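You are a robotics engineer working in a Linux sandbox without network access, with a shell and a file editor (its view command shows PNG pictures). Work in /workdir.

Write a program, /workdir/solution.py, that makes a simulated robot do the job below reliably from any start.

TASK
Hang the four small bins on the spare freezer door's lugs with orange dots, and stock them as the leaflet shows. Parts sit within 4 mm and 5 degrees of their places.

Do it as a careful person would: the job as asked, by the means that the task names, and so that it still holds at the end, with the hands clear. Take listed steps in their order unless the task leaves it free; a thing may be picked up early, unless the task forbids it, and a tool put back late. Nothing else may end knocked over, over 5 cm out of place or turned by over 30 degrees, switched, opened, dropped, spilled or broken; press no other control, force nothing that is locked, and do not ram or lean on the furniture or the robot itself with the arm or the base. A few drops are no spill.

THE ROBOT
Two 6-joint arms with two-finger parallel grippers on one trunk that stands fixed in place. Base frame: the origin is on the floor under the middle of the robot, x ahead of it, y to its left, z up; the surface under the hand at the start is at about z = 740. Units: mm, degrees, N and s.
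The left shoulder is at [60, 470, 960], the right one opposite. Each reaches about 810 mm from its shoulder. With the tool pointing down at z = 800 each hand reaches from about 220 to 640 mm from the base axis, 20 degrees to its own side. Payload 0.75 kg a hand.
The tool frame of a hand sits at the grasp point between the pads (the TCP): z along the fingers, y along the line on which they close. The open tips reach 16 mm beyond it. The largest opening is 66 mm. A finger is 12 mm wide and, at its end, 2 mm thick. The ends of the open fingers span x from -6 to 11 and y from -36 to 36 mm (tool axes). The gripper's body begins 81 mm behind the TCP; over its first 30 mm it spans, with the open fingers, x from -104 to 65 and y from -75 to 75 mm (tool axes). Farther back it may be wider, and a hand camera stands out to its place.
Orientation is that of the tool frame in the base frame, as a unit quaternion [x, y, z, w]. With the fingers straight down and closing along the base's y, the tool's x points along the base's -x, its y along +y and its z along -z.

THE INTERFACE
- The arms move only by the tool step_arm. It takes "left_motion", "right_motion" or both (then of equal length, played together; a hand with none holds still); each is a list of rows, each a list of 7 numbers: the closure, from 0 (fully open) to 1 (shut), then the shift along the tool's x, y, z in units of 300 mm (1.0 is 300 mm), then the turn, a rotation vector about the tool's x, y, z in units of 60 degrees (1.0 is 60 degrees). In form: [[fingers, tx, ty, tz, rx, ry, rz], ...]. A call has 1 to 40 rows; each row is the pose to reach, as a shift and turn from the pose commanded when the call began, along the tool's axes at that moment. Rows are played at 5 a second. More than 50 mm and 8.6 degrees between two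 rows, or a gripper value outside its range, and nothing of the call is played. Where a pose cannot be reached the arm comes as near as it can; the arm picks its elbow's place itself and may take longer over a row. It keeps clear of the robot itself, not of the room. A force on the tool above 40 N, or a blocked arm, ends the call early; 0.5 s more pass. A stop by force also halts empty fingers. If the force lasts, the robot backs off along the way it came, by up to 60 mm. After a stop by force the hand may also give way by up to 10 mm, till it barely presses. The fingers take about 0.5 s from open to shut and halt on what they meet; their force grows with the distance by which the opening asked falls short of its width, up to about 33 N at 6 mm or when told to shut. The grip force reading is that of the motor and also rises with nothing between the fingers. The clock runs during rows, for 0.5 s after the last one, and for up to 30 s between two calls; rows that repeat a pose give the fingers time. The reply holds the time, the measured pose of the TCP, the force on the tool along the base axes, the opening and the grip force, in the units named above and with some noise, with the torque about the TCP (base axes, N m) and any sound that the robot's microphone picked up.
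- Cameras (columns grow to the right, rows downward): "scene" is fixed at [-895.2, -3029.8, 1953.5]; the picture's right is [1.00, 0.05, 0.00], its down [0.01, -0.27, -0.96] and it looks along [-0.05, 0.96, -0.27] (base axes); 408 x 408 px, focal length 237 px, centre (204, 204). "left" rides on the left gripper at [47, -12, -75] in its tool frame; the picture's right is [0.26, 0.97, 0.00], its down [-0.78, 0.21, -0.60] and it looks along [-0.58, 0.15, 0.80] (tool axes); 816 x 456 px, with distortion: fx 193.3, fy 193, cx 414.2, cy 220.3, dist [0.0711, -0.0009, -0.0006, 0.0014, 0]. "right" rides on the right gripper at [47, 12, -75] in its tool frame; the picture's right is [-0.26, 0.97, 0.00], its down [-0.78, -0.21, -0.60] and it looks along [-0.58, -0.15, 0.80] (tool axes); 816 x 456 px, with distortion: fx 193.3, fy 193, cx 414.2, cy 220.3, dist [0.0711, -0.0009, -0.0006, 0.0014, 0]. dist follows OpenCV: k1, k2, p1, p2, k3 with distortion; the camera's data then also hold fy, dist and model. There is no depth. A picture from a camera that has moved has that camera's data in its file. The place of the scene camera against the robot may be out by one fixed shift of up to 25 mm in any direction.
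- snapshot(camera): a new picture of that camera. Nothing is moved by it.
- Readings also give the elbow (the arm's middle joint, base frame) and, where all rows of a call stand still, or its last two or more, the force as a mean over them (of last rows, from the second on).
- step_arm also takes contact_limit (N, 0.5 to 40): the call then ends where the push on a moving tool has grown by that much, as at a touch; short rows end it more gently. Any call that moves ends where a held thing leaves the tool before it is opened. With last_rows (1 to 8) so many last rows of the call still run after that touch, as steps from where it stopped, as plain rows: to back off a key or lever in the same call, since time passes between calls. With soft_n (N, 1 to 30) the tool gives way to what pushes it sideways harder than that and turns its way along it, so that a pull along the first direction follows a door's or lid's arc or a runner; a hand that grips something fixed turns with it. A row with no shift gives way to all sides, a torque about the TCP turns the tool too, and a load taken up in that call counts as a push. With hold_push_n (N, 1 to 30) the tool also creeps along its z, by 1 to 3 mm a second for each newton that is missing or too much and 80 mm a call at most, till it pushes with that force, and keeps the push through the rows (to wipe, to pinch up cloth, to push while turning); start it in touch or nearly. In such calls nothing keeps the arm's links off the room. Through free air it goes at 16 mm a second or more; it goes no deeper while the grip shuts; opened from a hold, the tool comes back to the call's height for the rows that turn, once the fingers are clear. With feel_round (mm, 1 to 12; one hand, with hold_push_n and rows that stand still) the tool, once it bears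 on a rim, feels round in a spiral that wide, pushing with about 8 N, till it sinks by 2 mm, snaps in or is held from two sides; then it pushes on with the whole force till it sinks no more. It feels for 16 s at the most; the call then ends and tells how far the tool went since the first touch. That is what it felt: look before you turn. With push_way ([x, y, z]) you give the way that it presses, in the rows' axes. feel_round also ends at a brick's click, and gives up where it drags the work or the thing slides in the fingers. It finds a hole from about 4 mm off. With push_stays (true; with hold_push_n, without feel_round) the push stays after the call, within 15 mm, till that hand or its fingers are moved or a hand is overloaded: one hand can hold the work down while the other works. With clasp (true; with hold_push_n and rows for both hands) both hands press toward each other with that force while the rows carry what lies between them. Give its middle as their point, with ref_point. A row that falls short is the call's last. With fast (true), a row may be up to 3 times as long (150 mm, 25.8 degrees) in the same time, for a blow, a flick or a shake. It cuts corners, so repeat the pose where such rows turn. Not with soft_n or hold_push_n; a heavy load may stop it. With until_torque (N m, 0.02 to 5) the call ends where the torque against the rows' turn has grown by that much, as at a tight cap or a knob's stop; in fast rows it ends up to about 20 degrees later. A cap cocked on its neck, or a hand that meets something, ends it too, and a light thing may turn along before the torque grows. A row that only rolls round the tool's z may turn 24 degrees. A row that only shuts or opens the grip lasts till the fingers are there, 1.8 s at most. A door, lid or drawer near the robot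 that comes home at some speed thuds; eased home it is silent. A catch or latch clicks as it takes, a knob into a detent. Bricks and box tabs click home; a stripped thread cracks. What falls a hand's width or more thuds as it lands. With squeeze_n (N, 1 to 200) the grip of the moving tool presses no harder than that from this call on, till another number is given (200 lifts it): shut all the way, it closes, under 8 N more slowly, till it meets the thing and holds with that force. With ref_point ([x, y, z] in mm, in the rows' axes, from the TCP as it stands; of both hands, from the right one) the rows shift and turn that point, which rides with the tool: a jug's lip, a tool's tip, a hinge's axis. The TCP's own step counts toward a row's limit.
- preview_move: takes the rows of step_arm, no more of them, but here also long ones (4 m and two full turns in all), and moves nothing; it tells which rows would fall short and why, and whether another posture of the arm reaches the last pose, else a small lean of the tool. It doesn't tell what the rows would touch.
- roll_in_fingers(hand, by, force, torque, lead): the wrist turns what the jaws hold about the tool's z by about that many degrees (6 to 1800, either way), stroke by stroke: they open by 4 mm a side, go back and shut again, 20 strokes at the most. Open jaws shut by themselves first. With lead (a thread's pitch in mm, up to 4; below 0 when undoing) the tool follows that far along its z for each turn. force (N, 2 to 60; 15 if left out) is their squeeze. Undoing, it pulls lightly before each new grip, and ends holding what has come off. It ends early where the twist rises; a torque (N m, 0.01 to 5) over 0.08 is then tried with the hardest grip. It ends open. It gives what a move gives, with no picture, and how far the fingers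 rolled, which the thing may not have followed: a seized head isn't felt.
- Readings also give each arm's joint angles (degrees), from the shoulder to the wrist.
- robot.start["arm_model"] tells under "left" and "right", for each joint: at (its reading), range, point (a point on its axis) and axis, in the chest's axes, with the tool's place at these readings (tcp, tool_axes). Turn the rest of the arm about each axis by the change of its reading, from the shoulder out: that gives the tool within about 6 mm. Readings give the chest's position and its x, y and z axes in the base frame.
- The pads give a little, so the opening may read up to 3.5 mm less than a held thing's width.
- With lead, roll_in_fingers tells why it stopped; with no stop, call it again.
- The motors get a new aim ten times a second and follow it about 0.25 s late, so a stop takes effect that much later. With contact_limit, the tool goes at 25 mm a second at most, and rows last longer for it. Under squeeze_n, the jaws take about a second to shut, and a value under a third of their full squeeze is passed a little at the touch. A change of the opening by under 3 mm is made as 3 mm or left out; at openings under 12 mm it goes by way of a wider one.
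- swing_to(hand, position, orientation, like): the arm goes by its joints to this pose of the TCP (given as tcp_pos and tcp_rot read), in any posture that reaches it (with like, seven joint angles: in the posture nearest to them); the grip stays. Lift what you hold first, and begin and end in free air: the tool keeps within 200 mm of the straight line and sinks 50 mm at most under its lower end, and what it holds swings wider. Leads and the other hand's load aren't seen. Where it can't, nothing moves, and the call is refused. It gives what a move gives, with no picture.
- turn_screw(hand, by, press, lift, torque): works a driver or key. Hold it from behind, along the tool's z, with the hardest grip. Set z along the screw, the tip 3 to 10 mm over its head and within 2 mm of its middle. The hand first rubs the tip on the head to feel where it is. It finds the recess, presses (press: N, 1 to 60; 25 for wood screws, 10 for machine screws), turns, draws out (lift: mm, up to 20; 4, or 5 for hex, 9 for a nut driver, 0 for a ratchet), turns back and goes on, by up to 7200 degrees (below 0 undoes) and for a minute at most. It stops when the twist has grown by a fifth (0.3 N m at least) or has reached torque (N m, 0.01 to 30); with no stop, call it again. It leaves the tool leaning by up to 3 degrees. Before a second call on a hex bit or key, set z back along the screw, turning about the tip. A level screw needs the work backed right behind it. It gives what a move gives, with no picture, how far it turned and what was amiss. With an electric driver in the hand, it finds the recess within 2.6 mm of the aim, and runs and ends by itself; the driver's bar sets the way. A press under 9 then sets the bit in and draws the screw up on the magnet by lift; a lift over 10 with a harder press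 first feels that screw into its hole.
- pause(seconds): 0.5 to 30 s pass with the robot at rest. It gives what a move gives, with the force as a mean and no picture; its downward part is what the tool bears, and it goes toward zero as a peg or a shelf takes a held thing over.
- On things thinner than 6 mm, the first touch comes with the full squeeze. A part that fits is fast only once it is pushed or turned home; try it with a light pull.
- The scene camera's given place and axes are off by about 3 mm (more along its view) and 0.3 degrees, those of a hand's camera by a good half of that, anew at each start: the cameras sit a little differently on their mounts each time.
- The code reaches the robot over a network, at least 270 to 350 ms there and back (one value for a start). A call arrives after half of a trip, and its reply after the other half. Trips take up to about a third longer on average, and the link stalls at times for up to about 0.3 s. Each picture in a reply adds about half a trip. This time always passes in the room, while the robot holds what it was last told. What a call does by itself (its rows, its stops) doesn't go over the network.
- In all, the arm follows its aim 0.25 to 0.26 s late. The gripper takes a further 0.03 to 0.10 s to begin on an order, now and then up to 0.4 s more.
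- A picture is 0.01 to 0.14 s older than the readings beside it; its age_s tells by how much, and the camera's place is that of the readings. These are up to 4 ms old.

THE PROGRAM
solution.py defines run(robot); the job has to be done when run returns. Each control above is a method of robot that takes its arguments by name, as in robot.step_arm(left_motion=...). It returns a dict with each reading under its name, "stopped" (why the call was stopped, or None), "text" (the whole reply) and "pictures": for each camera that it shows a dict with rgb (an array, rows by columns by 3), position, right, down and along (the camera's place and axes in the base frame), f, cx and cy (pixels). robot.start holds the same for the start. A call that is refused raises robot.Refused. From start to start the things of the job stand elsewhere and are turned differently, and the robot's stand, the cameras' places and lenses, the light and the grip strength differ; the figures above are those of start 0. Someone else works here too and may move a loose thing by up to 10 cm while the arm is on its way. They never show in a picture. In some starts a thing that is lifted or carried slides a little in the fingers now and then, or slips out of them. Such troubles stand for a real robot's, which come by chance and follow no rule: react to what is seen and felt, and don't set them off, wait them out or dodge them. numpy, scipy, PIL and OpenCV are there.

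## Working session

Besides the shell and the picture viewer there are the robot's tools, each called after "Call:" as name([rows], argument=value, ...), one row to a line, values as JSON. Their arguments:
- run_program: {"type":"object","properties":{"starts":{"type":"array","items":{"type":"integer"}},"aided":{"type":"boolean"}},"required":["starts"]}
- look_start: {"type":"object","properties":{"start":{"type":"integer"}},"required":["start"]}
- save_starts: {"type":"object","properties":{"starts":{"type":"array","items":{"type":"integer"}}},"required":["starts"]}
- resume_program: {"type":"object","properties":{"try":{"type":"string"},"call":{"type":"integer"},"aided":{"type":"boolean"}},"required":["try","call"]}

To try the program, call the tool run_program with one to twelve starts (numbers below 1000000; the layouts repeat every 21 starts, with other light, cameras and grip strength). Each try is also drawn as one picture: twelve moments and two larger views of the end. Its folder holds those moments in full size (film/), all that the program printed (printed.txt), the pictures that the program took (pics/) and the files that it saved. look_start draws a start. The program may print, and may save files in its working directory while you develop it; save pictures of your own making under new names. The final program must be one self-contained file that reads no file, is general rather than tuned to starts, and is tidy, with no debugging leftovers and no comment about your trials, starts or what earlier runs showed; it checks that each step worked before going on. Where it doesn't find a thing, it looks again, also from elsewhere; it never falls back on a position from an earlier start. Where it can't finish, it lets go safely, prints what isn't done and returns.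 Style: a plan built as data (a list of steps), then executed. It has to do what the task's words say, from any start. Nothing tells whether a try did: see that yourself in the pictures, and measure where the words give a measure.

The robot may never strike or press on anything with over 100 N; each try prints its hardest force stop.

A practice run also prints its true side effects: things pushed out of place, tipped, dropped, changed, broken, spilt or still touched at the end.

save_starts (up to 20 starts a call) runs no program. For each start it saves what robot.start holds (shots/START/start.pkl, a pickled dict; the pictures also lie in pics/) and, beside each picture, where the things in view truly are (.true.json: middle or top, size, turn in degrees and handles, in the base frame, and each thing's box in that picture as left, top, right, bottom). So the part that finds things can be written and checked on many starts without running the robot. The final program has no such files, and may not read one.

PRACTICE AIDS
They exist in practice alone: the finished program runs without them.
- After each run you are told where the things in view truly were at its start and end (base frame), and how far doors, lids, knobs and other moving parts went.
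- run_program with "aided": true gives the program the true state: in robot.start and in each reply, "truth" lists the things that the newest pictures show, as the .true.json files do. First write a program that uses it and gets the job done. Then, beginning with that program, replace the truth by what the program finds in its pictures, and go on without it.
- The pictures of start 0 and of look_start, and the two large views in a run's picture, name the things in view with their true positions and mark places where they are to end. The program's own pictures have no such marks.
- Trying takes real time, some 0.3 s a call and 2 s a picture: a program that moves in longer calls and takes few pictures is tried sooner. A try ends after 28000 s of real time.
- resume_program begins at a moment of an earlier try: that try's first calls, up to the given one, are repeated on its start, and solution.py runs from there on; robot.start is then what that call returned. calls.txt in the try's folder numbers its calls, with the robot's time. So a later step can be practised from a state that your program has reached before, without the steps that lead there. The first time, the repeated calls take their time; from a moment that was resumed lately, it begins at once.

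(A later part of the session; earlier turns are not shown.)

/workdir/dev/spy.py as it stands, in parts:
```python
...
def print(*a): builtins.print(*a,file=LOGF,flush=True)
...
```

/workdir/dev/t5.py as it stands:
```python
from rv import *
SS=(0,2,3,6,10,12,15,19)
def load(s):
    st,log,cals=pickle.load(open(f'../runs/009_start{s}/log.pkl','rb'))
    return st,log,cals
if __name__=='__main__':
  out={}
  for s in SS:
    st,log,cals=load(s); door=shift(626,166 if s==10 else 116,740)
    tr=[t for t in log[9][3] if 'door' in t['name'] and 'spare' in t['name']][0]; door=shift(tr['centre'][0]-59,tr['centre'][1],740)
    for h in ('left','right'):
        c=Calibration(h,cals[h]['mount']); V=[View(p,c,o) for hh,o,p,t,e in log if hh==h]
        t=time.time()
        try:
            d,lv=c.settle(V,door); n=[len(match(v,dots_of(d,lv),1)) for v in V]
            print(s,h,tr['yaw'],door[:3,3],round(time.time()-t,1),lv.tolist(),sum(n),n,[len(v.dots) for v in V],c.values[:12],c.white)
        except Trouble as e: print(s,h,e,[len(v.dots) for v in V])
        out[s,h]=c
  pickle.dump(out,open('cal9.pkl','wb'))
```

```bash
cd /workdir; cat src/d_view.py src/e_cal.py; cat dev/p7.py dev/p8.py dev/p1.py
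```

```text
from c_shape import *

# ---------------------------------------------------------------- pictures

CLEAR_ROWS = 420    # the hand's body hides the rows below


def eye_pose(picture):
    left, _, right = np.linalg.svd(np.c_[picture["right"], picture["down"], picture["along"]])
    pose = shift(picture["position"])
    pose[:3, :3] = left @ right
    return pose


def sample(image, pixels):
    """Values of an image between its pixels."""
    grid = pixels.reshape(-1, 2).astype(np.float32)
    grid = np.pad(grid, ((0, -len(grid) % 512 or 512), (0, 0))).reshape(-1, 512, 2)
    values = cv2.remap(image, grid, None, cv2.INTER_LINEAR, borderMode=cv2.BORDER_REPLICATE)
    values = values.reshape((-1,) + image.shape[2:])[:pixels.size // 2]
    return values.reshape(pixels.shape[:-1] + image.shape[2:])


class View:
    """A picture of a hand camera, placed by the calibration of its arm."""

    def __init__(self, picture, calibration, opening):
        self.rgb, self.calibration, self.opening = picture["rgb"], calibration, opening
        self.focus = np.array([picture["f"], picture["fy"]])
        self.centre = np.array([picture["cx"], picture["cy"]]) - 0.5
        self.distortion = np.asarray(picture["dist"], float)
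        self.joints = calibration.readings(picture)
        self.dots, self.whites = self.find_dots()

    @property
    def tool(self):
        return self.calibration.tool(self.joints)

    @property
    def pose(self):
        placed = self.calibration.placed
        if self not in placed:
            placed[self] = self.calibration.camera(self.joints)
        return placed[self]

    def pixels(self, local):
        """Pixels of points in the camera's frame; far outside for points it cannot see."""
        depth = np.maximum(local[..., 2], 1e-3)
        x, y = local[..., 0] / depth, local[..., 1] / depth
        k1, k2, p1, p2, _ = self.distortion
        r = np.minimum(x * x + y * y, 12)
        gain = 1 + r * (k1 + k2 * r)
        bent = np.stack([x * gain + 2 * p1 * x * y + p2 * (r + 2 * x * x),
                         y * gain + 2 * p2 * x * y + p1 * (r + 2 * y * y)], axis=-1)
        return np.clip(bent, -20, 20) * self.focus + self.centre

    def project(self, points):
        return self.pixels(apply(inv(self.pose), points))

    def rays(self, pixels):
        """Directions of pixels in the camera's frame."""
        bent = (pixels - self.centre) / self.focus
        straight = bent
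        for _ in range(12):
            seen = (self.pixels(np.c_[straight, np.ones(len(bent))]) - self.centre) / self.focus
            straight = straight + 0.6 * (bent - seen)
        return unit(np.c_[straight, np.ones(len(bent))])

    def clear(self):
        """Image that is 1 where neither the fingers nor the hand's body are in the way."""
        height, width = self.rgb.shape[:2]
        grid = np.stack(np.meshgrid(np.arange(1.5, width, 4), np.arange(1.5, height, 4)), axis=-1)
        eye = self.calibration.eye
        far = apply(eye, 300 * self.rays(grid.reshape(-1, 2)))
        hidden = np.any([part.moved(pose).hides(eye[:3, 3], far, 1.2)
                         for pose in finger_poses(self.opening) for part in FINGER], axis=0)
        clear = cv2.resize(1 - hidden.reshape(grid.shape[:2]).astype(np.float32), (width, height))
        clear[:2] = clear[CLEAR_ROWS:] = clear[:, :2] = clear[:, -2:] = 0
        return clear

    def image(self):
        """The picture with the door's white as 1."""
        return cv2.GaussianBlur((self.rgb / self.calibration.white).astype(np.float32), (0, 0), 0.7)

    def tints(self):
        """How well each pixel has each tint, from 0 to 1. Glare may hide blue or yellow."""
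        light = self.image.max(axis=-1) + 0.06
        red, green, blue = np.moveaxis(self.image, -1, 0) / light
        glare = np.moveaxis(ramp(cv2.GaussianBlur(self.rgb.astype(np.float32), (0, 0), 0.7), 240, 250), -1, 0)
        tints = {
            BLUE: np.maximum(ramp(np.minimum(green, blue) - red, 0.06, 0.13) * ramp(light, 0.2, 0.35)
                             * ramp(blue - green, -0.06, 0), 0.5 * glare[1] * glare[2]),
            ORANGE: ramp(red - green, 0.2, 0.3) * ramp(green - blue, 0.1, 0.2),
            YELLOW: np.maximum(ramp(2 * green - red - blue, 0.22, 0.4) * ramp(green - red, 0.12, 0.05),
                               0.5 * glare[0] * glare[1]),
            GREEN: ramp(green - red, 0, 0.12) * ramp(green - blue, 0.1, 0.2),
            PURPLE: ramp(np.minimum(red, blue) - green, 0.1, 0.22),
            GREY: ramp(abs(red - green) + abs(green - blue), 0.35, 0.2)}
        return [tints[tint].astype(np.float32) for tint in sorted(tints)]

    def tint(self, tints, pixels):
        """How well the pixels have their tints, one tint for each along the first axis."""
        values = np.zeros(pixels.shape[:-1])
        for tint in np.unique(tints):
            values[tints == tint] = sample(self.tints[int(tint)], pixels[tints == tint])
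        return values

    def shows(self, points, solids=()):
        """Which points are in the picture, clear of the hand and in front of the solids."""
        seen, eye = sample(self.clear, self.project(points)) > 0.7, self.pose[:3, 3]
        for solid in solids:
            seen[seen] = ~solid.hides(eye, points[seen], 0.5)
        return seen

    def find_dots(self):
        """Middles of the orange spots that lie on a pale ground, and the colours of that ground."""
        image = cv2.GaussianBlur(self.rgb[:CLEAR_ROWS].astype(np.float32), (0, 0), 0.6) + 1
        red, green, blue = np.moveaxis(image, -1, 0)
        orange = (red > 1.3 * green) & (red > 1.4 * blue) & (red > 30) & (green > 0.8 * blue)
        _, labels, boxes, _ = cv2.connectedComponentsWithStats(orange.astype(np.uint8))
        dots, whites = [], []
        for label, (x, y, wide, high, area) in enumerate(boxes):
            if not (max(3, 0.35 * wide * high) < area < 1500 and 4 < x < image.shape[1] - wide - 4
                    and 4 < y < CLEAR_ROWS - high - 4):
                continue
            window = np.s_[y - 4:y + high + 4, x - 4:x + wide + 4]
            spot = (labels[window] == label).astype(np.uint8)
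            near, around = (cv2.dilate(spot, np.ones((size, size))) > 0 for size in (5, 7))
            ground = image[window][around & ~near]
            white = np.median(ground, axis=0)
            if white[2] < 0.7 * white[0] or (ground.max(axis=1) < 0.35 * white.max()).mean() > 0.02:
                continue
            strength = (image[window] / white) @ [1, -0.5, -0.5]
            weights = ramp(strength / np.percentile(strength[spot > 0], 75), 0.15, 0.85) * near
            if weights.sum() > 1:
                dots.append([np.average(axis, weights=weights) for axis in np.mgrid[window][::-1]])
                whites.append(white)
        return np.reshape(dots, (-1, 2)), np.reshape(whites, (-1, 3))
from d_view import *

# ------------------------------------------------------------- calibration

# The door's frame: origin on the table under the middle rib's front, x into the door.
DOT_SIDES = np.array([(209.5, 4.7), (-4.7, -209.5)])    # left column, right column
DOT_SITES = np.array([[[(0, y, z) for y in sides] for z in LUG_HEIGHTS] for sides in DOT_SIDES])
TABLE = 740.0


class Calibration:
    """How an arm differs from its readings: joint zeros, shoulder pose and camera mount."""

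    SPREAD = np.array([1.5, 0.4, 0.4, 4, 4, 4, 20, 20, 8, 0.3, 0.3, 2, 1.3, 1.3, 3.5, 0.15, 0.15, 0.15])

    def __init__(self, hand, tool, picture):
        self.hand, side = hand, MIRROR[hand]
        self.mount = shift(47.1, 12.5 * side, -75.2) @ turn("z", 90 + 14.85 * side) @ turn("x", -36.63)
        self.slip = picture["position"] - (tool @ self.mount)[:3, 3]    # of the pictures' data
        self.white = np.ones(3)
        self.expected = np.zeros(18)
        self.adopt(self.expected)

    def adopt(self, values):
        self.values, self.zeros = values, values[:6]
        self.base = shift(SHOULDER[self.hand]) @ twist(values[6:12]) @ shift(-SHOULDER[self.hand])
        self.eye = self.mount @ twist(values[12:])
        self.placed = weakref.WeakKeyDictionary()    # the views' poses under these values

    def readings(self, picture):
        """The joint readings at which a picture was taken."""
        return inverse(self.hand, shift(-self.slip) @ eye_pose(picture) @ inv(self.mount))

    def frames(self, joints):
        return [self.base @ frame for frame in chain(self.hand, joints + self.zeros)]

    def tool(self, joints):
        return self.base @ forward(self.hand, joints + self.zeros)

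    def camera(self, joints):
        return self.tool(joints) @ self.eye

    def joints(self, tool):
        """The readings at which the tool truly has this pose, or these poses."""
        return inverse(self.hand, inv(self.base) @ tool) - self.zeros

    def guesses(self, views, count=6):
        """Likely sets of values, each with the door's pose and the dots' levels that go with it."""
        joints = np.array([view.joints for view in views for _ in view.dots])
        if len(joints) < 12:
            return []
        rays = np.vstack([view.rays(view.dots) for view in views])
        read = forward(self.hand, joints)
        places, found = np.arange(-60.0, 300, 6), []
        for wrist in itertools.product(np.linspace(-7.5, 7.5, 7), repeat=3):
            tools = forward(self.hand, joints + np.r_[0, 0, 0, wrist])
            offset = (read - tools)[:, :3, 3].mean(axis=0)
            eyes = tools @ self.mount
            starts, ways = eyes[:, :3, 3] + offset, np.einsum("nij,nj->ni", eyes[:, :3, :3], rays)
            for x in np.arange(570.0, 700, 28):
                hits = starts + ways * ((x - starts[:, 0]) / np.maximum(ways[:, 0], 0.05))[:, None]
                level = np.exp(-((hits[:, 2, None] - TABLE - LUG_HEIGHTS) / 14) ** 2)
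                across = hits[:, 1] - places[:, None, None, None] - DOT_SIDES[..., None]
                votes = (np.exp(-(across / 14) ** 2) @ level).clip(max=len(views) / 2).swapaxes(2, 3)
                scores = np.sort(votes.sum(axis=3), axis=2)[..., -2:].sum(axis=(1, 2))
                best = scores.argmax()
                found.append((scores[best], np.r_[0, 0, 0, wrist, offset, np.zeros(9)],
                              shift(x, places[best], TABLE), best_levels(votes[best])))
        return [guess[1:] for guess in sorted(found, key=lambda guess: -guess[0])[:count]]

    def refine(self, views, dots, tolerances):
        """Fit the values so that the dots (in the room) fall on their spots; return the matches."""
        pairs = []
        for tolerance in tolerances:
            pairs = [(view, dot, spot) for view in views for dot, spot in match(view, dots, tolerance)]
            if len(pairs) < 10:
                return []
            joints = np.array([view.joints for view, _, _ in pairs])
            points = dots[[dot for _, dot, _ in pairs]]
            spots = np.array([view.dots[spot] for view, _, spot in pairs])

            def misses(values):
                self.adopt(values)
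                eyes = self.camera(joints)
                local = np.einsum("nji,nj->ni", eyes[:, :3, :3], points - eyes[:, :3, 3])
                miss = (views[0].pixels(local) - spots).ravel() / (0.1 + tolerance / 20)
                return np.r_[miss / (1 + (miss / 2) ** 2) ** 0.25,
                             (values - self.expected) / self.SPREAD]

            self.adopt(least_squares(misses, self.values, x_scale=self.SPREAD, max_nfev=12).x)
        self.white = np.median([view.whites[spot] for view, _, spot in pairs], axis=0)
        return pairs

    def settle(self, views, door=None):
        """Calibrate on views of the door; return its pose and the two dotted levels a column."""
        results = []
        for values, seen, levels in self.guesses(views):
            pose = seen if door is None else door
            values[6:9] += pose[:3, 3] - seen[:3, 3]
            self.expected = np.r_[np.zeros(6), values[6:]]
            self.adopt(values)
            for tolerances in (18, 12, 7, 4), (7, 4, 2, 1):
                pairs = self.refine(views, dots_of(pose, levels), tolerances)
                sites = apply(pose, DOT_SITES.reshape(-1, 3))
                hits = [site for view in views for site, _ in match(view, sites, tolerances[-1])]
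                levels = best_levels(np.bincount(hits, minlength=len(sites)).reshape(2, -1, 2))
            if len({dot for _, dot, _ in pairs}) >= 7:
                results.append((len(pairs), self.values, self.expected, self.white, pose, levels))
        if not results or max(result[0] for result in results) < 30:
            self.adopt(np.zeros(18))
            raise Trouble(f"the {self.hand} camera does not find the door's orange dots")
        _, values, self.expected, self.white, pose, levels = max(results, key=lambda result: result[0])
        self.adopt(values)
        return pose, levels


def best_levels(votes):
    """The two levels of each column whose dots, on both sides, have the most votes."""
    return np.sort(np.argsort(np.sqrt(votes).sum(axis=2), axis=1)[:, -2:], axis=1)


def dots_of(door, levels):
    return apply(door, np.vstack([sites[rows] for sites, rows in zip(DOT_SITES, levels)]).reshape(-1, 3))


def match(view, dots, tolerance):
    """Index pairs of dots and the spots of a picture that lie within the tolerance of them."""
    if not len(view.dots):
        return []
    apart = norm(view.project(dots)[:, None] - view.dots, axis=2)
    return [(dot, spot) for dot, spot in enumerate(apart.argmin(axis=1))
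            if apart[dot, spot] < tolerance and apart[:, spot].argmin() == dot]
from p1 import *
job=layout(3)
for k,step in enumerate(PLAN[:7]):
    t=[x for x in job.things if x.shape is step.shape and not x.step][0]; place=job.place_of(step)
    if step.shape is CARTON:
        arm=job.arms[k-5]; sg=1 if k==5 else -1; solids=job.obstacles(arm,t); print(arm.hand,'lean: (room final/way, j3) for tilt 10 12 14 16')
        for lean in range(0,65,10):
          for roll in 90,-90:
            row=[]
            for tilt in 10,12,14,16:
                w=[w for w in ways_in(CARTON,place) if abs(tilt_of(w.poses[-1])-tilt)<.1][0]
                for s in 1,-1:
                    g=pack_grip(CARTON,16,6,s*lean,10*sg,roll)[0]
                    if g[1,2]*sg<=0: break
                j=arm.calibration.joints(np.array(w.poses[::-1])@g)
                row.append('      -      ' if np.isnan(j).any() else f'{arm.clearance(j[0],solids,hand_skin(58),30):4.0f}/{arm.clearance(j,solids,hand_skin(58),30):3.0f} {j[0,2]:3.0f}{"!" if joint_room(j).min()<0 else " "}')
            print(lean,roll,*row,j[0].round())
    t.pose=place; t.step=step
from p1 import *
job=layout(3)
for k,step in enumerate(PLAN[:5]):
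    t=[x for x in job.things if x.shape is step.shape and not x.step][0]; t.pose=job.place_of(step); t.step=step
place0=job.place_of(PLAN[5]._replace(across=0))
for arm,sg in zip(job.arms,(1,-1)):
  solids=job.obstacles(arm); print(arm.hand)
  for y in (42,20,0,-20,-42):
    place=place0@shift(0,sg*y,0); out=[]
    for off in 0,10,20:
      best=None
      for w in ways_in(CARTON,place):
        for lean in np.arange(5,81,2.5):
          for roll in 90,-90:
            for s in 1,-1:
                g=pack_grip(CARTON,15,6,s*lean,off*sg,roll)[0]
                if g[1,2]*sg<=0: break
            j=arm.calibration.joints(np.array(w.poses[::-1])@g)
            if np.isnan(j).any() or joint_room(j).min()<4: continue
            r=arm.clearance(j,solids,hand_skin(58),30)
            if r>3 and (best is None or r>best[0]): best=(r,tilt_of(w.poses[-1]),lean,roll,j[0,2])
        if best: break
      out.append('none' if not best else 'room%.0f tilt%.0f lean%.0f roll%d j3 %.0f'%best)
    print(' y',y*sg,' | '.join(out))
# offline check of the planner on true layouts
from d9 import *
from i_job import *
def tiny(m):
    g=m.grasp.pose; return f'{m.arm.hand[0]} v{m.value:.1f} from{m.pose[:2,3].round()} hd{heading_of(m.pose):.0f} tcp{g[:3,3].round()} z{g[:3,2].round(2)} x{g[:3,0].round(1)}'
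class Rb: Refused=KeyError
def layout(s):
    r=Rb(); r.start=pickle.load(open(f'../shots/{s}/start.pkl','rb')); job=Job(r,PLAN)
    job.door=shift(626,166 if s==10 else 116,740); job.levels=[[0,4],[1,5]]
    seen={}
    import json,glob
    for f in glob.glob(f'../shots/{s}/pics/*.true.json'):
        d=json.load(open(f)); d=d if isinstance(d,list) else d.get('things',d)
        for t in true_things(d): seen[tuple(t.raw['centre'])]=t
    job.things=list(seen.values())
    if len(job.things)<10:
        for t in scene(s)[1]:
            if min(norm(t.pose[:3,3]-u.pose[:3,3]) for u in job.things)>20: job.things.append(t)
    pass; ys=np.concatenate([apply(t.pose,t.shape.skin)[:,1] for t in job.things]); job.span=ys.min(),ys.max()
    for a in job.arms: a.joints=a.calibration.joints(PARKED[a.hand])
    return job
if __name__=='__main__':
  for s in map(int,sys.argv[1:]):
    job=layout(s); print('start',s,len(job.things))
    import os
    order=eval(os.environ.get('O','range(10)'))
    for step in [PLAN[i] for i in order]:
        place=job.place_of(step); ways=ways_in(step.shape,place)
        while True:
            t=time.time(); loose=[x for x in job.things if x.shape is step.shape and x.step is None]
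            if not loose: break
            try: m,ch=job.choose(loose,ways)
            except Trouble as e: print(e); break
            v,w=job.best_way(m.arm,job.obstacles(m.arm,m.thing),inv(m.grasp.pose),m.grasp.going,ch)
            print(step.shape.name,step.across,'' if ch is ways else 'RELAY',tiny(m),f'| room{v+w.cost:.1f} tilt{tilt_of(w.poses[-1]):.0f} hd{heading_of(w.poses[-1]):.0f}',m.arm.calibration.joints(w.poses[-1]@m.grasp.pose).round().astype(int),f'{time.time()-t:.1f}s')
            job.vacated.append(m.thing.pose); m.thing.pose=place if ch is ways else w.poses[-1]
            if ch is ways: m.thing.step=step; break
```

```bash
cd /workdir; ls runs | tail -12; cat runs/029_start10/log.txt | head; ls runs/029_start10; cat runs/029_start10/printed.txt | tail; tail -3 runs/029_start10/calls.txt; grep -n -v -E 'settle|route|TEXT' runs/029_start5/log.txt | sed -n 1,75p | cut -c1-175
```

```text
028_start0
028_start1
028_start3
028_start4
029_start0
029_start10
029_start12
029_start2
029_start5
029_start6
029_start7
029_start8
gauge [0. 2. 0.] door [685.0, 166.0, 981.0] levels [[0, 4], [1, 5]]
calls.txt
film
film.png
log.txt
pics
printed.txt
solution.py
53 123.0 s snapshot
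54 126.3 s step_arm
55 126.7 s snapshot
1:gauge [ 0. -2.  0.] door [685.0, 116.0, 981.0] levels [[0, 4], [1, 5]]
2: find 25 views 10 things 118s
3:# hang the lower left bin t126 call55
4:  move left v-0.3 from[503. 239.] hd0 tcp[-17. -87.  59.] z[ 0.6  0.  -0.8] x[0.8 0.  0.6]
5: 59 pick true[503. 239. 774.] yaw0 tilt0/0 err[ 0.1  0.2 -0.6] dyaw0.1 tilt0.0 e0.79 c0.82 n129 op23.9 d1.7
6: 63 pick true[503. 238. 774.] yaw0 tilt0/0 err[-0.2  1.  -0.4] dyaw0.2 tilt0.1 e0.79 c0.82 n58 op2.3 d0.4
7: 65 pick true[504. 237. 800.] yaw0 tilt1/5 err[-0.3  0.6 -0.5] dyaw0.4 tilt1.6 e0.79 c0.81 n60 op2.3 d0.3
8: 68 carry true[575. 223. 838.] yaw0 tilt3/6 err[-0.5  1.3  0.6] dyaw0.3 tilt3.5 e0.80 c0.76 n60 op2.3 d3.3
9: 70 carry true[579. 222. 843.] yaw0 tilt1/2 err[-0.2  1.3  0.1] dyaw-0.0 tilt1.3 e0.79 c0.81 n61 op2.3 d1.2
10: 77 hang true[623. 222. 841.] yaw0 tilt1/1 err[ 0.8  1.6 -0.1] dyaw0.3 tilt2.6 e0.68 c0.76 n58 op2.3 d2.3
11: 84 let_go true[627. 221. 822.] yaw0 tilt1/2 err[ 0.1  0.5 -1. ] dyaw-0.0 tilt1.3 e0.77 c0.87 n126 op12.4 d1.7
12:# hang the lower right bin t224 call84
13:  move left v-8.9 from[397. 239.] hd0 tcp[-17.  87.  59.] z[ 0.6  0.  -0.8] x[0.8 0.  0.6]
14: 87 pick true[397. 239. 774.] yaw0 tilt0/0 err[ 0.2  0.1 -0.9] dyaw-0.1 tilt0.0 e0.83 c0.89 n130 op24.4 d1.4
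16: 92 pick true[397. 240. 774.] yaw0 tilt0/0 err[-0.2 -0.3 -0.7] dyaw-0.2 tilt0.1 e0.77 c0.84 n92 op2.3 d0.7
17: 94 pick true[397. 241. 796.] yaw0 tilt1/4 err[-0.4  0.  -0.7] dyaw-0.1 tilt1.3 e0.75 c0.85 n92 op2.3 d0.3
18: 97 carry true[576.   9. 880.] yaw0 tilt4/9 err[ 0.5  0.2 -1.5] dyaw0.0 tilt4.1 e0.73 c0.86 n90 op2.3 d5.4
19: 99 carry true[577.   8. 889.] yaw0 tilt0/1 err[ 0.7  0.3 -1.8] dyaw-0.2 tilt0.2 e0.72 c0.86 n90 op2.3 d0.1
21: 109 hang true[619.   8. 885.] yaw0 tilt1/2 err[ 0.4 -0.5 -1.6] dyaw-0.5 tilt0.9 e0.66 c0.82 n90 op2.3 d0.6
22: 117 let_go true[628.   9. 867.] yaw0 tilt1/1 err[ 0.4 -0.2 -2.4] dyaw0.3 tilt1.1 e0.76 c0.88 n125 op12.4 d1.7
23:# stand the left can in the lower left bin t306 call117
24:  move left v10.1 from[399.  35.] hd-6 tcp[-4.  0. 85.] z[ 0.7  0.  -0.7] x[-0.7  0.  -0.7]
25: 121 pick true[399.  35. 793.] yaw-20 tilt0/0 err[-0.9 -0.   0.8] dyaw0.0 tilt0.0 e0.91 c0.85 n89 op65.7 d1.2
26: 124 pick true[399.  35. 793.] yaw-20 tilt0/0 err[-0.9  0.1  0.8] dyaw0.0 tilt0.0 e0.87 c0.84 n50 op65.7 d0.1
27: 129 pick true[398.  36. 816.] yaw-20 tilt1/1 err[-1.  -0.5  0.5] dyaw0.0 tilt0.5 e0.92 c0.81 n38 op48.9 d0.3
28: 132 carry true[568. 278. 948.] yaw16 tilt0/0 err[0.  0.5 0.1] dyaw0.0 tilt1.0 e0.80 c0.80 n39 op48.9 d1.0
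29: 139 set_down true[629. 277. 851.] yaw16 tilt1/2 err[ 0.1  1.  -1.3] dyaw0.0 tilt1.7 e0.80 c0.81 n39 op48.9 d1.6
30:    down true[627. 278. 847.] yaw17 tilt2/3 err[ 0.6  1.  -2. ] dyaw0.0 tilt0.7
31:    open true[627. 280. 845.] yaw16 tilt2/2 err[ 2.  -0.9  1.1] dyaw0.0 tilt0.7
32: 147 let_go true[627. 280. 845.] yaw18 tilt2/2 err[ 0.2 -0.  -0.9] dyaw0.0 tilt1.7 e0.83 c0.84 n93 op56.1 d1.8
33: 147 let_go-nb true[627. 221. 822.] yaw0 tilt2/3 err[-0.2 -0.2 -0.9] dyaw0.2 tilt1.4 e0.78 c0.75 n48 op56.1 d0.7
34:# stand the middle can in the lower left bin t378 call147
35:  move left v2.1 from[399. -49.] hd-8 tcp[-6.  0. 84.] z[ 0.9  0.  -0.5] x[-0.5  0.  -0.9]
36: 150 pick true[399. -49. 793.] yaw5 tilt0/0 err[-1.5  0.3  0.8] dyaw0.0 tilt0.0 e0.94 c0.82 n54 op65.9 d1.6
37: 153 pick true[399. -49. 793.] yaw5 tilt0/0 err[-1.   0.1  0.7] dyaw0.0 tilt0.1 e0.81 c0.84 n51 op65.9 d0.5
38: 157 pick true[398. -46. 814.] yaw5 tilt1/0 err[-0.8  0.1  0.7] dyaw0.0 tilt0.8 e0.84 c0.81 n40 op48.7 d0.6
39: 160 carry true[568. 222. 946.] yaw45 tilt0/1 err[-0.5 -0.7  1.1] dyaw0.0 tilt0.2 e0.78 c0.81 n41 op48.5 d4.0
40: 162 carry true[570. 221. 952.] yaw46 tilt0/0 err[-0.9  0.   0.6] dyaw0.0 tilt0.3 e0.78 c0.81 n41 op48.5 d0.3
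42: 169 set_down true[629. 221. 850.] yaw45 tilt0/1 err[-1.3  0.2 -0.1] dyaw0.0 tilt0.4 e0.78 c0.81 n41 op48.5 d0.6
44:    down true[629. 223. 845.] yaw46 tilt1/1 err[-1.2 -0.2  0.4] dyaw0.0 tilt0.7
45:    open true[628. 222. 845.] yaw46 tilt2/3 err[0.6 0.3 0.8] dyaw0.0 tilt0.8
46: 179 let_go true[628. 222. 845.] yaw46 tilt2/3 err[-1.5  0.3 -0.4] dyaw0.0 tilt1.0 e0.72 c0.83 n55 op55.4 d1.7
47: 179 let_go-nb true[627. 221. 822.] yaw0 tilt2/3 err[-0.8 -1.3 -0.6] dyaw0.1 tilt1.4 e0.79 c0.80 n75 op55.4 d1.4
48: 179 let_go-nb true[627. 280. 845.] yaw18 tilt2/2 err[ 0.2 -0.  -0.9] dyaw0.0 tilt1.7 FAILED op55.4 
49:# hang the lower left bin t451 call179
50:  move left v-7.8 from[627. 220.] hd0 tcp[-18. -87.  61.] z[ 0.6  0.  -0.8] x[0.8 0.  0.6]
51: 183 pick true[627. 221. 822.] yaw0 tilt2/3 err[ 0.5  0.5 -0.8] dyaw0.2 tilt2.2 e0.77 c0.86 n104 op12.6 d2.3
52: 190 pick true[627. 222. 822.] yaw0 tilt2/3 err[ 0.2 -0.8 -1.1] dyaw0.3 tilt2.3 e0.64 c0.78 n50 op2.3 d0.6
53: 192 pick true[626. 223. 828.] yaw-1 tilt4/13 err[3.4 1.4 1.2] dyaw0.6 tilt11.1 e0.74 c0.76 n61 op2.7 d9.6
55:   STOP step_arm stopped in row 12 (left hand): the force on the tool passed its limit at 40 N (the readings are from after the stop); the commanded pose is now the measure
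57:To hang the lower left bin: the left arm was stopped: stopped in row 12 (left hand): the force on the tool passed its limit at 40 N (the readings are from after the stop); 
61:   WATCH 206 bin [385. 455. 774.] -92.0 0 13
62:   WATCH 206 bin [615.   9. 867.] -88.0 2 14
63:   WATCH 206 bin [491. 451. 774.] -92.0 0 12
64:   WATCH 206 can [609. 281. 846.] -69.0 1 18
65:   WATCH 206 can [611. 224. 847.] -42.0 1 16
66: 206 clear_hands true[608. 221. 824.] yaw2 tilt1/4 err[ 2.9  0.5 -0.7] dyaw0.4 tilt10.3 e0.71 c0.74 n62 op2.5 d1.7
70:To hang the lower left bin: the left arm finds no free way.
72: 208 clear_hands true[608. 221. 824.] yaw2 tilt1/4 err[ 2.8  0.3 -1.1] dyaw0.6 tilt9.9 e0.76 c0.76 n61 op2.5 d0.4
76:To hang the lower left bin: the left arm finds no free way.
78: 210 clear_hands true[608. 221. 824.] yaw2 tilt1/4 err[ 2.9  0.3 -1.3] dyaw0.6 tilt10.3 e0.81 c0.72 n61 op2.5 d0.3
82:To hang the lower left bin: the left arm finds no free way.
84:   WATCH 212 can [612. 224. 847.] -42.0 1 15
85: 212 clear_hands true[608. 221. 824.] yaw2 tilt1/4 err[ 3.2  0.1 -1.5] dyaw0.6 tilt10.8 e0.77 c0.74 n61 op2.5 d0.5
89:To hang the lower left bin: the left arm finds no free way.
91: 214 clear_hands true[608. 221. 824.] yaw2 tilt1/4 err[ 3.3  0.2 -1.5] dyaw0.7 tilt10.7 e0.75 c0.71 n61 op2.5 d0.1
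95:To hang the lower left bin: the left arm finds no free way.
97: 216 clear_hands true[608. 221. 824.] yaw2 tilt1/4 err[ 3.2  0.  -1.7] dyaw0.7 tilt10.3 e0.75 c0.74 n62 op2.5 d0.3
101:To hang the lower left bin: the left arm finds no free way.
103: 218 clear_hands true[608. 221. 824.] yaw2 tilt1/4 err[ 3.2  0.  -1.7] dyaw0.7 tilt10.4 e0.78 c0.74 n61 op2.5 d0.0
107:To hang the lower left bin: the left arm finds no free way.
108:Giving up: could not hang the lower left bin.
110: 220 clear_hands true[608. 221. 824.] yaw2 tilt1/4 err[ 3.2 -0.1 -1.7] dyaw0.7 tilt10.0 e0.80 c0.75 n62 op2.5 d0.4
116:Not done: hang the lower left bin; stand the right can in the lower left bin; stand the left carton in the lower right bin; stand the right carton in the lower right bin; 
117:end t 566.3 door [626. 114. 740.] [[0, 4], [1, 5]] [inf, np.float64(1.7), np.float64(2.2), np.float64(1.7), inf, inf, inf, inf, inf, inf]
```

```bash
cd /workdir; grep -H ' find ' runs/029*/log.txt runs/028*/log.txt | cut -c1-100; ls -la --time-style=full-iso runs/029_start10 runs/029_start10/pics | head -20; ls -la --time-style=full-iso runs/029_start10/pics | tail -3; nproc; free -g; cat /sys/fs/cgroup/memory.max 2>/dev/null; cat /sys/fs/cgroup/memory.events 2>/dev/null
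```

```text
runs/029_start0/log.txt: find 25 views 10 things 120s
runs/029_start0/log.txt: find 7 views 10 things 6s
runs/029_start0/log.txt: find 7 views 10 things 7s
runs/029_start12/log.txt: find 25 views 10 things 32s
runs/029_start12/log.txt: find 7 views 10 things 8s
runs/029_start12/log.txt: find 7 views 10 things 8s
runs/029_start12/log.txt: find 7 views 9 things 7s
runs/029_start12/log.txt: find 14 views 9 things 9s
runs/029_start12/log.txt: find 21 views 9 things 10s
runs/029_start12/log.txt: find 7 views 9 things 8s
runs/029_start12/log.txt: find 14 views 9 things 9s
runs/029_start12/log.txt: find 21 views 9 things 10s
runs/029_start12/log.txt: find 7 views 9 things 8s
runs/029_start12/log.txt: find 14 views 9 things 9s
runs/029_start12/log.txt: find 21 views 9 things 9s
runs/029_start12/log.txt: find 7 views 9 things 8s
runs/029_start12/log.txt: find 14 views 9 things 8s
runs/029_start12/log.txt: find 21 views 9 things 8s
runs/029_start12/log.txt: find 7 views 9 things 6s
runs/029_start12/log.txt: find 14 views 9 things 8s
runs/029_start12/log.txt: find 21 views 9 things 8s
runs/029_start12/log.txt: find 7 views 9 things 6s
runs/029_start12/log.txt: find 14 views 9 things 7s
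runs/029_start12/log.txt: find 21 views 9 things 8s
runs/029_start12/log.txt: find 7 views 9 things 6s
runs/029_start12/log.txt: find 14 views 9 things 7s
runs/029_start12/log.txt: find 21 views 9 things 9s
runs/029_start12/log.txt: find 7 views 9 things 6s
runs/029_start12/log.txt: find 14 views 9 things 7s
runs/029_start12/log.txt: find 21 views 9 things 8s
runs/029_start2/log.txt: find 25 views 10 things 25s
runs/029_start2/log.txt: find 7 views 10 things 8s
runs/029_start5/log.txt: find 25 views 10 things 118s
runs/029_start6/log.txt: find 25 views 10 things 115s
runs/029_start6/log.txt: find 7 views 9 things 8s
runs/029_start6/log.txt: find 14 views 9 things 9s
runs/029_start6/log.txt: find 21 views 9 things 10s
runs/029_start7/log.txt: find 25 views 10 things 27s
runs/029_start8/log.txt: find 25 views 10 things 28s
runs/029_start8/log.txt: find 7 views 10 things 7s
runs/029_start8/log.txt: find 7 views 10 things 6s
runs/029_start8/log.txt: find 7 views 10 things 6s
runs/028_start0/log.txt: find 25 views 10 things 71s
runs/028_start0/log.txt: find 7 views 10 things 14s
runs/028_start0/log.txt: find 7 views 10 things 12s
runs/028_start0/log.txt: find 7 views 9 things 14s
runs/028_start0/log.txt: find 14 views 10 things 25s
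runs/028_start0/log.txt: find 7 views 10 things 13s
runs/028_start0/log.txt: find 7 views 9 things 13s
runs/028_start0/log.txt: find 14 views 9 things 26s
runs/028_start0/log.txt: find 21 views 9 things 33s
runs/028_start0/log.txt: find 7 views 10 things 12s
runs/028_start0/log.txt: find 7 views 10 things 13s
runs/028_start0/log.txt: find 7 views 9 things 12s
runs/028_start0/log.txt: find 14 views 9 things 24s
runs/028_start0/log.txt: find 21 views 9 things 32s
runs/028_start0/log.txt: find 7 views 9 things 12s
runs/028_start0/log.txt: find 14 views 10 things 23s
runs/028_start0/log.txt: find 7 views 9 things 12s
runs/028_start0/log.txt: find 14 views 10 things 23s
runs/028_start0/log.txt: find 7 views 10 things 13s
runs/028_start1/log.txt: find 25 views 10 things 80s
runs/028_start1/log.txt: find 7 views 10 things 11s
runs/028_start1/log.txt: find 7 views 10 things 12s
runs/028_start1/log.txt: find 7 views 10 things 11s
runs/028_start1/log.txt: find 7 views 10 things 11s
runs/028_start1/log.txt: find 7 views 10 things 12s
runs/028_start1/log.txt: find 7 views 10 things 11s
runs/028_start1/log.txt: find 7 views 10 things 12s
runs/028_start1/log.txt: find 7 views 10 things 11s
runs/028_start3/log.txt: find 25 views 10 things 78s
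runs/028_start3/log.txt: find 7 views 10 things 11s
runs/028_start3/log.txt: find 7 views 10 things 12s
runs/028_start3/log.txt: find 7 views 10 things 12s
runs/028_start3/log.txt: find 7 views 10 things 11s
runs/028_start3/log.txt: find 7 views 10 things 11s
runs/028_start3/log.txt: find 7 views 10 things 11s
runs/028_start3/log.txt: find 7 views 10 things 10s
runs/028_start4/log.txt: find 25 views 10 things 86s
runs/028_start4/log.txt: find 7 views 10 things 11s
runs/028_start4/log.txt: find 7 views 10 things 11s
runs/028_start4/log.txt: find 7 views 10 things 12s
runs/028_start4/log.txt: find 7 views 10 things 12s
runs/028_start4/log.txt: find 7 views 10 things 11s
runs/028_start4/log.txt: find 7 views 10 things 11s
runs/028_start4/log.txt: find 7 views 10 things 12s
runs/029_start10:
total 1100
drwxr-xr-x  4 agent agent    4096 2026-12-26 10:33:33.705257807 +0000 .
drwxr-xr-x 71 agent agent    4096 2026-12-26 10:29:09.537248151 +0000 ..
-rw-r--r--  1 agent agent    1044 1970-01-01 00:00:00.000000000 +0000 calls.txt
drwxr-xr-x  2 agent agent    4096 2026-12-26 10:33:33.693257806 +0000 film
-rw-r--r--  1 agent agent 1007702 1970-01-01 00:00:00.000000000 +0000 film.png
-rw-r--r--  1 agent agent      68 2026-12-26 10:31:36.245253514 +0000 log.txt
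drwxr-xr-x  2 agent agent    4096 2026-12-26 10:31:31.078136259 +0000 pics
-rw-r--r--  1 agent agent       0 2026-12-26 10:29:09.945237371 +0000 printed.txt
-rw-r--r--  1 agent agent   87131 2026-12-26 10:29:09.318136008 +0000 solution.py

runs/029_start10/pics:
total 14604
drwxr-xr-x 2 agent agent   4096 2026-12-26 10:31:31.078136259 +0000 .
drwxr-xr-x 4 agent agent   4096 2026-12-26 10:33:33.705257807 +0000 ..
-rw-r--r-- 1 agent agent    274 1970-01-01 00:00:00.000000000 +0000 000_left.json
-rw-r--r-- 1 agent agent 521287 1970-01-01 00:00:00.000000000 +0000 000_left.png
-rw-r--r-- 1 agent agent    277 1970-01-01 00:00:00.000000000 +0000 000_right.json
-rw-r--r-- 1 agent agent 537418 1970-01-01 00:00:00.000000000 +0000 000_right.png
-rw-r--r-- 1 agent agent 559476 1970-01-01 00:00:00.000000000 +0000 070_right.png
-rw-r--r-- 1 agent agent    276 1970-01-01 00:00:00.000000000 +0000 072_right.json
-rw-r--r-- 1 agent agent 549606 1970-01-01 00:00:00.000000000 +0000 072_right.png
2
               total        used        free      shared  buff/cache   available
Mem:               3           0           3           0           0           3
Swap:              0           0           0
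```

```bash
cd /workdir; cat dev/s1.py dev/r1.py dev/d9.py; for s in 0 8 12; do echo == $s; grep -v -E 'settle|route|TEXT|^ [0-9]+ (pick|carry|hang|set_down) .* d[0-2]\.[0-9]$|down true|open true' runs/029_start$s/log.txt | awk '/left carton/{exit} {print}' | cut -c1-165; done
```

```text
# offline find on a run's survey
from sv import *
exec(open('base.py').read())
class Rb: Refused=KeyError
def replay(run):
    st,S=snaps(run); r=Rb(); r.start=st; job=Job(r,PLAN)
    d=pickle.loads(next(iter(pickle.load(open(f'../runs/{run}/states.pkl','rb')).values())))
    job.door,job.levels=d['door'],d['levels']
    for a,(x,c) in zip(job.arms,d['arms']): a.calibration.__dict__.update(c); a.calibration.adopt(a.calibration.values)
    cal={a.hand:a.calibration for a in job.arms}
    V=[View(dict(s['pic'],rgb=cv2.imdecode(s['pic']['rgb'],1)),cal[s['hand']],s['prev'][s['hand']+'_grip_width']) for s in S[:25]]
    seen={tuple(x['centre']):x for s in S[:25] for x in s['truth'] if x['name'] in NAMES}
    dy=job.door[1,3]-[x for s in S[:25] for x in s['truth'] if x['name']=='spare freezer door'][0]['centre'][1]
    T=true_things(list(seen.values()))
    for t in T: t.pose=shift(0,dy,0)@t.pose
    return job,V,T
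def score(job,T): return [round(min([t.shape.apart(t.pose,u.pose) for u in job.things if u.shape is t.shape]+[999]),1) for t in T]
if __name__=='__main__':
    for run in sys.argv[1:]:
        job,V,T=replay(run)
        for vs in V,V[9:12]+V[21:]:
            job.things=[]; t=time.time(); job.find(vs); print(run,len(vs),len(job.things),max(score(job,T)),f'{time.time()-t:.1f}s')
from mv import *
import json
def pic(run,name):
    d=json.load(open(f'../runs/{run}/pics/{name}.json')); d={k:(np.array(v) if isinstance(v,list) else v) for k,v in d.items()}
    d['rgb']=cv2.imread(f'../runs/{run}/pics/{name}.png')[...,::-1].copy(); return d
if __name__=='__main__':
    M=mload('027_start2'); cal={m['hand']:m['view'].calibration for m in M}
    V=[View(pic('027_start2',n),cal[n.split('_')[1]],66) for n in ('148_left','150_left','155_right','157_right','159_right')]
    T=[(CAN,shift(398,-51,744)),(CARTON,shift(399,-233,744)@turn('z',3)),(CARTON,shift(488,-234,744)@turn('z',119))]
    door=[s.moved(shift(626,116,740)) for s in DOOR]
    for sh,p in T:
        f=Fit(sh,p,V,(8,8,3,.01,.01,8),door); print(sh.name,f.pose[:3,3],f.edges,f.colour,f.seen,[int(v.shows(p[None,:3,3]+[0,0,50])[0]) for v in V])
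    for sh in CAN,CARTON: print([g[:2,3].round() for g in guesses(sh,V,(320,720),(-400,640),7)])
    ims=[]
    for v in V:
        im=None
        for sh,p in T: im=draw(v,sh,p,im,k=.8)
        ims.append(im)
    grid(ims,2)
from t5 import *
from i_job import *
exec(open('base.py').read())
CAL9=pickle.load(open('cal9.pkl','rb'))
def scene(s):
    st,log,cals=load(s); V=[View(p,CAL9[s,h],o) for h,o,p,t,e in log]; seen={}
    for l in log:
        for t in true_things(l[3]): seen[tuple(t.raw['centre'])]=t
    return V,list(seen.values())
== 0
gauge [ 0. 16.  0.] door [685.0, 116.0, 981.0] levels [[0, 4], [1, 5]]
 find 25 views 10 things 120s
# hang the lower left bin t122 call55
  move left v-0.3 from[503. 239.] hd0 tcp[-17. -87.  59.] z[ 0.6  0.  -0.8] x[0.8 0.  0.6]
 73 hang true[623. 222. 843.] yaw0 tilt2/4 err[1.3 1.6 0. ] dyaw0.2 tilt3.9 e0.56 c0.58 n60 op2.2 d3.9
 82 let_go true[627. 221. 822.] yaw0 tilt2/3 err[-0.2  1.5 -2.1] dyaw-0.3 tilt1.8 e0.72 c0.86 n131 op12.2 d1.8
# hang the lower right bin t215 call82
  move left v-9.2 from[397. 239.] hd0 tcp[-13.  87.  63.] z[ 0.7  0.  -0.7] x[-0.7  0.  -0.7]
 113 let_go true[627.   7. 867.] yaw0 tilt2/2 err[-0.4  1.3  0.8] dyaw1.1 tilt1.7 e0.75 c0.86 n138 op12.2 d2.1
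# stand the left can in the lower left bin t294 call113
  move left v10.0 from[399.  35.] hd-5 tcp[-4.  0. 85.] z[ 0.7  0.  -0.7] x[-0.7  0.  -0.7]
 143 let_go true[623. 278. 845.] yaw31 tilt2/3 err[1.2 0.6 0. ] dyaw0.0 tilt1.8 e0.81 c0.82 n93 op55.5 d3.9
 143 let_go-nb true[627. 221. 822.] yaw0 tilt2/3 err[-0.2  1.5 -2.1] dyaw-0.3 tilt1.8 FAILED op55.5 
  move left v11.0 from[626. 278.] hd40 tcp[-4.  0. 85.] z[ 0.7  0.  -0.7] x[-0.7  0.  -0.7]
 168 let_go true[625. 278. 845.] yaw27 tilt2/3 err[ 1.1  1.2 -0.3] dyaw0.0 tilt1.7 e0.80 c0.85 n93 op55.9 d1.9
 168 let_go-nb true[627. 221. 822.] yaw0 tilt2/3 err[ 1.8  1.1 -1.7] dyaw0.7 tilt1.8 e0.71 c0.70 n49 op55.9 d2.1
# stand the middle can in the lower left bin t405 call168
  move left v0.5 from[399. -49.] hd-6 tcp[-5.  0. 84.] z[ 0.8  0.  -0.6] x[-0.6  0.  -0.8]
 192 let_go true[627. 223. 845.] yaw40 tilt2/3 err[ 0.   1.1 -0.2] dyaw0.0 tilt1.0 e0.78 c0.85 n72 op55.9 d1.7
 192 let_go-nb true[627. 221. 822.] yaw0 tilt2/3 err[ 1.8  1.1 -1.7] dyaw0.7 tilt1.8 FAILED op55.9 
 192 let_go-nb true[625. 278. 845.] yaw27 tilt2/3 err[ 1.1  1.2 -0.3] dyaw0.0 tilt1.7 FAILED op55.9 
# stand the right can in the lower left bin t462 call192
  move left v-4.4 from[ 409. -142.] hd-62 tcp[ -3.   0. 102.] z[ 0.6  0.  -0.8] x[-0.8  0.  -0.6]
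 224 let_go true[629. 164. 845.] yaw35 tilt2/2 err[-0.4 -0.1 -0. ] dyaw0.0 tilt1.7 e0.81 c0.75 n80 op56.6 d2.4
 224 let_go-nb true[627. 221. 822.] yaw0 tilt2/3 err[ 0.  -1.2 -1.5] dyaw1.1 tilt1.7 e0.73 c0.75 n41 op56.6 d2.9
 224 let_go-nb true[627. 223. 845.] yaw40 tilt2/3 err[-1.  -1.  -0.2] dyaw0.0 tilt0.9 e0.85 c0.71 n72 op56.6 d2.4
# hang the lower left bin t536 call224
== 8
gauge [ 0. 10.  0.] door [685.0, 116.0, 981.0] levels [[0, 4], [1, 5]]
 find 25 views 10 things 28s
# hang the lower left bin t123 call55
  move left v-0.8 from[498. 214.] hd2 tcp[-17. -87.  59.] z[ 0.6  0.  -0.8] x[0.8 0.  0.6]
 86 let_go true[627. 221. 822.] yaw0 tilt2/3 err[-0.5  1.6 -1.3] dyaw-0.2 tilt1.1 e0.70 c0.73 n127 op12.2 d1.2
# hang the lower right bin t214 call86
  move left v-6.7 from[392. 211.] hd1 tcp[-17.  87.  59.] z[ 0.6  0.  -0.8] x[0.8 0.  0.6]
 121 let_go true[628.   7. 867.] yaw0 tilt1/2 err[-0.6  2.1 -1.5] dyaw0.1 tilt1.4 e0.79 c0.71 n122 op12.2 d1.4
# stand the left can in the lower left bin t298 call121
  move left v10.0 from[399.  35.] hd-5 tcp[-4.  0. 85.] z[ 0.7  0.  -0.7] x[-0.7  0.  -0.7]
 150 let_go true[628. 279. 845.] yaw21 tilt2/2 err[ 0.1  1.  -0.2] dyaw0.0 tilt1.7 e0.83 c0.85 n93 op56.1 d1.7
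 150 let_go-nb true[627. 221. 822.] yaw0 tilt2/3 err[-0.5  1.6 -1.3] dyaw-0.2 tilt1.1 FAILED op56.1 
# stand the middle can in the lower left bin t367 call150
  move left v2.0 from[399. -49.] hd-7 tcp[-6.  0. 84.] z[ 0.9  0.  -0.5] x[-0.5  0.  -0.9]
 171 let_go true[628. 222. 845.] yaw48 tilt2/3 err[-0.5  1.5 -0.4] dyaw0.0 tilt0.9 e0.70 c0.79 n55 op55.8 d0.9
 171 let_go-nb true[627. 221. 822.] yaw0 tilt2/3 err[-0.4  0.8 -0.5] dyaw0.2 tilt1.0 e0.76 c0.86 n79 op55.8 d1.2
 171 let_go-nb true[628. 279. 845.] yaw21 tilt2/2 err[ 0.1  1.  -0.2] dyaw0.0 tilt1.7 FAILED op55.8 
# stand the right can in the lower left bin t419 call171
  move left v-2.6 from[ 399. -133.] hd-70 tcp[ -3.   0. 102.] z[ 0.6  0.  -0.8] x[-0.8  0.  -0.6]
 199 let_go true[628. 165. 845.] yaw50 tilt2/3 err[-1.5  0.1 -0.7] dyaw0.0 tilt1.4 e0.86 c0.78 n79 op56.1 d1.8
 199 let_go-nb true[627. 221. 822.] yaw0 tilt2/3 err[-1.5  1.3 -0.7] dyaw0.5 tilt1.1 e0.86 c0.74 n38 op56.1 d1.2
 199 let_go-nb true[628. 222. 845.] yaw48 tilt2/3 err[-1.6 -0.3 -0.9] dyaw0.0 tilt1.0 e0.84 c0.75 n73 op56.1 d2.2
== 12
gauge [ 0. -2.  0.] door [685.0, 116.0, 981.0] levels [[0, 4], [1, 5]]
 find 25 views 10 things 32s
# hang the lower left bin t124 call55
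  move left v-0.3 from[499. 229.] hd-0 tcp[-17. -87.  59.] z[ 0.6  0.  -0.8] x[0.8 0.  0.6]
 80 let_go true[628. 222. 822.] yaw0 tilt1/2 err[ 0.  -0.7 -0.9] dyaw-0.1 tilt0.6 e0.73 c0.65 n128 op12.2 d1.9
# hang the lower right bin t211 call80
  move left v-8.4 from[393. 230.] hd-0 tcp[-17.  87.  59.] z[ 0.6  0.  -0.8] x[0.8 0.  0.6]
   STOP step_arm stopped in row 8 (left hand): the held thing left the tool; the commanded pose is now the measured one
To hang the lower right bin: the left arm was stopped: stopped in row 8 (left hand): the held thing left the tool; the commanded pose is now the measured one.
   WATCH 97 bin [395. 236. 774.] -89.0 0 23
 find 7 views 10 things 8s
  move left v10.2 from[395. 236.] hd1 tcp[-17. -87.  59.] z[ 0.6  0.  -0.8] x[0.8 0.  0.6]
 136 let_go true[446. 229. 774.] yaw19 tilt0/0 err[ 0.9  0.  -0.4] dyaw0.2 tilt0.0 e0.80 c0.47 n135 op12.2 d1.0
  move left v-1.5 from[447. 229.] hd19 tcp[-18.  87.  61.] z[ 0.6  0.  -0.8] x[0.8 0.  0.6]
 166 let_go true[628.   8. 867.] yaw0 tilt0/0 err[ 0.4 -0.7 -1.6] dyaw0.2 tilt0.6 e0.73 c0.65 n132 op12.2 d2.0
# stand the left can in the lower left bin t429 call166
  move left v9.9 from[400.  16.] hd-0 tcp[-6.  0. 84.] z[ 0.9  0.  -0.5] x[-0.5  0.  -0.9]
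 192 let_go true[627. 279. 845.] yaw-48 tilt2/3 err[-0.1 -1.1  0.1] dyaw0.0 tilt1.6 e0.68 c0.78 n54 op56.0 d1.6
 192 let_go-nb true[627. 221. 822.] yaw0 tilt2/3 err[-0.9 -1.1 -0.9] dyaw0.7 tilt0.7 e0.86 c0.80 n52 op56.0 d2.3
# hang the lower left bin t493 call192
  move left v-7.9 from[626. 220.] hd1 tcp[-18. -87.  61.] z[ 0.6  0.  -0.8] x[0.8 0.  0.6]
 203 pick true[627. 221. 832.] yaw0 tilt3/11 err[1.4 0.3 2.3] dyaw0.3 tilt3.9 e0.76 c0.49 n53 op2.6 d3.4
   WATCH 209 can [624. 281. 859.] -139.0 4 15
 218 let_go true[627. 221. 822.] yaw0 tilt2/3 err[-0.6  0.1 -1.3] dyaw-0.2 tilt0.1 e0.75 c0.64 n92 op12.2 d2.3
 218 let_go-nb true[630. 279. 845.] yaw-49 tilt2/2 err[-3.1 -1.1  0.1] dyaw0.0 tilt1.6 FAILED op12.2 
# stand the middle can in the lower left bin t557 call218
  move left v0.0 from[382. -78.] hd-16 tcp[-5.  0. 84.] z[ 0.8  0.  -0.6] x[-0.6  0.  -0.8]
 243 let_go true[627. 222. 845.] yaw51 tilt2/2 err[-1.  -1.  -0.1] dyaw0.0 tilt1.1 e0.73 c0.85 n54 op56.0 d2.2
 243 let_go-nb true[627. 221. 822.] yaw0 tilt2/3 err[-0.9 -0.4 -1.4] dyaw-0.5 tilt0.1 e0.79 c0.81 n80 op56.0 d0.6
 243 let_go-nb true[630. 279. 845.] yaw-49 tilt2/2 err[-0.5 -1.6  0.3] dyaw0.0 tilt1.6 e0.78 c0.81 n29 op56.0 d2.6
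# stand the right can in the lower left bin t622 call243
  move right v10.2 from[ 633. -237.] hd-23 tcp[-2.  0. 85.] z[ 0.6  0.  -0.8] x[-0.8  0.  -0.6]
 257 pick true[ 629. -237.  791.] yaw-85 tilt1/1 err[ 0.5 -0.8 16.8] dyaw0.0 tilt1.3 FAILED op48.4 
To stand the right can in the lower left bin: the can is not where it should be.
   WATCH 260 can [ 629. -237.  820.] -175.0 1 12
 260 clear_hands true[ 629. -237.  820.] yaw-85 tilt1/1 err[ 0.1 -0.6 17. ] dyaw0.0 tilt1.3 FAILED op48.4 
 278 let_go true[ 632. -238.  789.] yaw-79 tilt0/0 err[-0.4  0.3  0. ] dyaw0.0 tilt0.4 e0.89 c0.83 n90 op55.4 d2.0
 find 7 views 10 things 8s
  move right v10.2 from[ 632. -237.] hd-28 tcp[-2.  0. 85.] z[ 0.6  0.  -0.8] x[-0.8  0.  -0.6]
 315 let_go true[381. -79. 793.] yaw88 tilt0/0 err[0.1 0.1 0.3] dyaw0.0 tilt0.0 e0.87 c0.83 n91 op56.0 d0.7
  move left v-2.3 from[381. -79.] hd-75 tcp[ -3.   0. 102.] z[ 0.6  0.  -0.8] x[-0.8  0.  -0.6]
 343 let_go true[627. 164. 845.] yaw-66 tilt2/2 err[-0.2  0.4 -0.7] dyaw0.0 tilt1.5 e0.87 c0.80 n76 op55.7 d1.6
 343 let_go-nb true[627. 221. 822.] yaw0 tilt2/3 err[-0.6  0.7 -1.7] dyaw0.5 tilt0.1 e0.83 c0.74 n37 op55.7 d1.2
 343 let_go-nb true[627. 222. 845.] yaw51 tilt2/3 err[-0.3 -0.7 -0.7] dyaw0.0 tilt1.0 e0.84 c0.71 n72 op55.7 d1.0
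```

```bash
cd /workdir/dev; /usr/bin/time -v python3 s1.py 029_start0 2>&1 | grep -E 'start|Maximum res|Elapsed|User time|System time'; python3 -c "
import numpy,cv2,scipy; print(numpy.__version__,cv2.__version__,scipy.__version__,cv2.getNumThreads())
try:
    import threadpoolctl; print(threadpoolctl.threadpool_info())
except Exception as e: print(e)"; env | grep -i -E 'thread|omp'; cat sv.py; cat build.py
```

```text
2.3.5 4.12.0 1.16.1 2
No module named 'threadpoolctl'
from mv import *
def snaps(run): return pickle.load(open(f'../runs/{run}/snaps.pkl','rb'))
if __name__=='__main__':
    st,S=snaps(sys.argv[1]); ns=list(map(int,sys.argv[2:])); ims=[]
    for s in S:
        if s['n'] in ns:
            im=cv2.imdecode(s['pic']['rgb'],1)[...,::-1].copy(); cv2.putText(im,str(s['n']),(10,440),0,1,(255,255,255),2); ims.append(im); p=s['prev']; h=s['hand']
            print(s['n'],p[h+'_grip_width'],p[h+'_gripper_force'],p[h+'_tcp_pos'],p[h+'_wrist_force'])
    grid(ims,2)
import sys,re
out=[]
for f in sys.argv[1:]:
    t=open(f).read()
    t=re.sub(r'^from [a-z]_\w+ import \*\n\n*','',t,flags=re.M)
    out.append(t.strip('\n'))
open('/workdir/solution.py','w').write('\n\n\n'.join(out)+'\n')
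```

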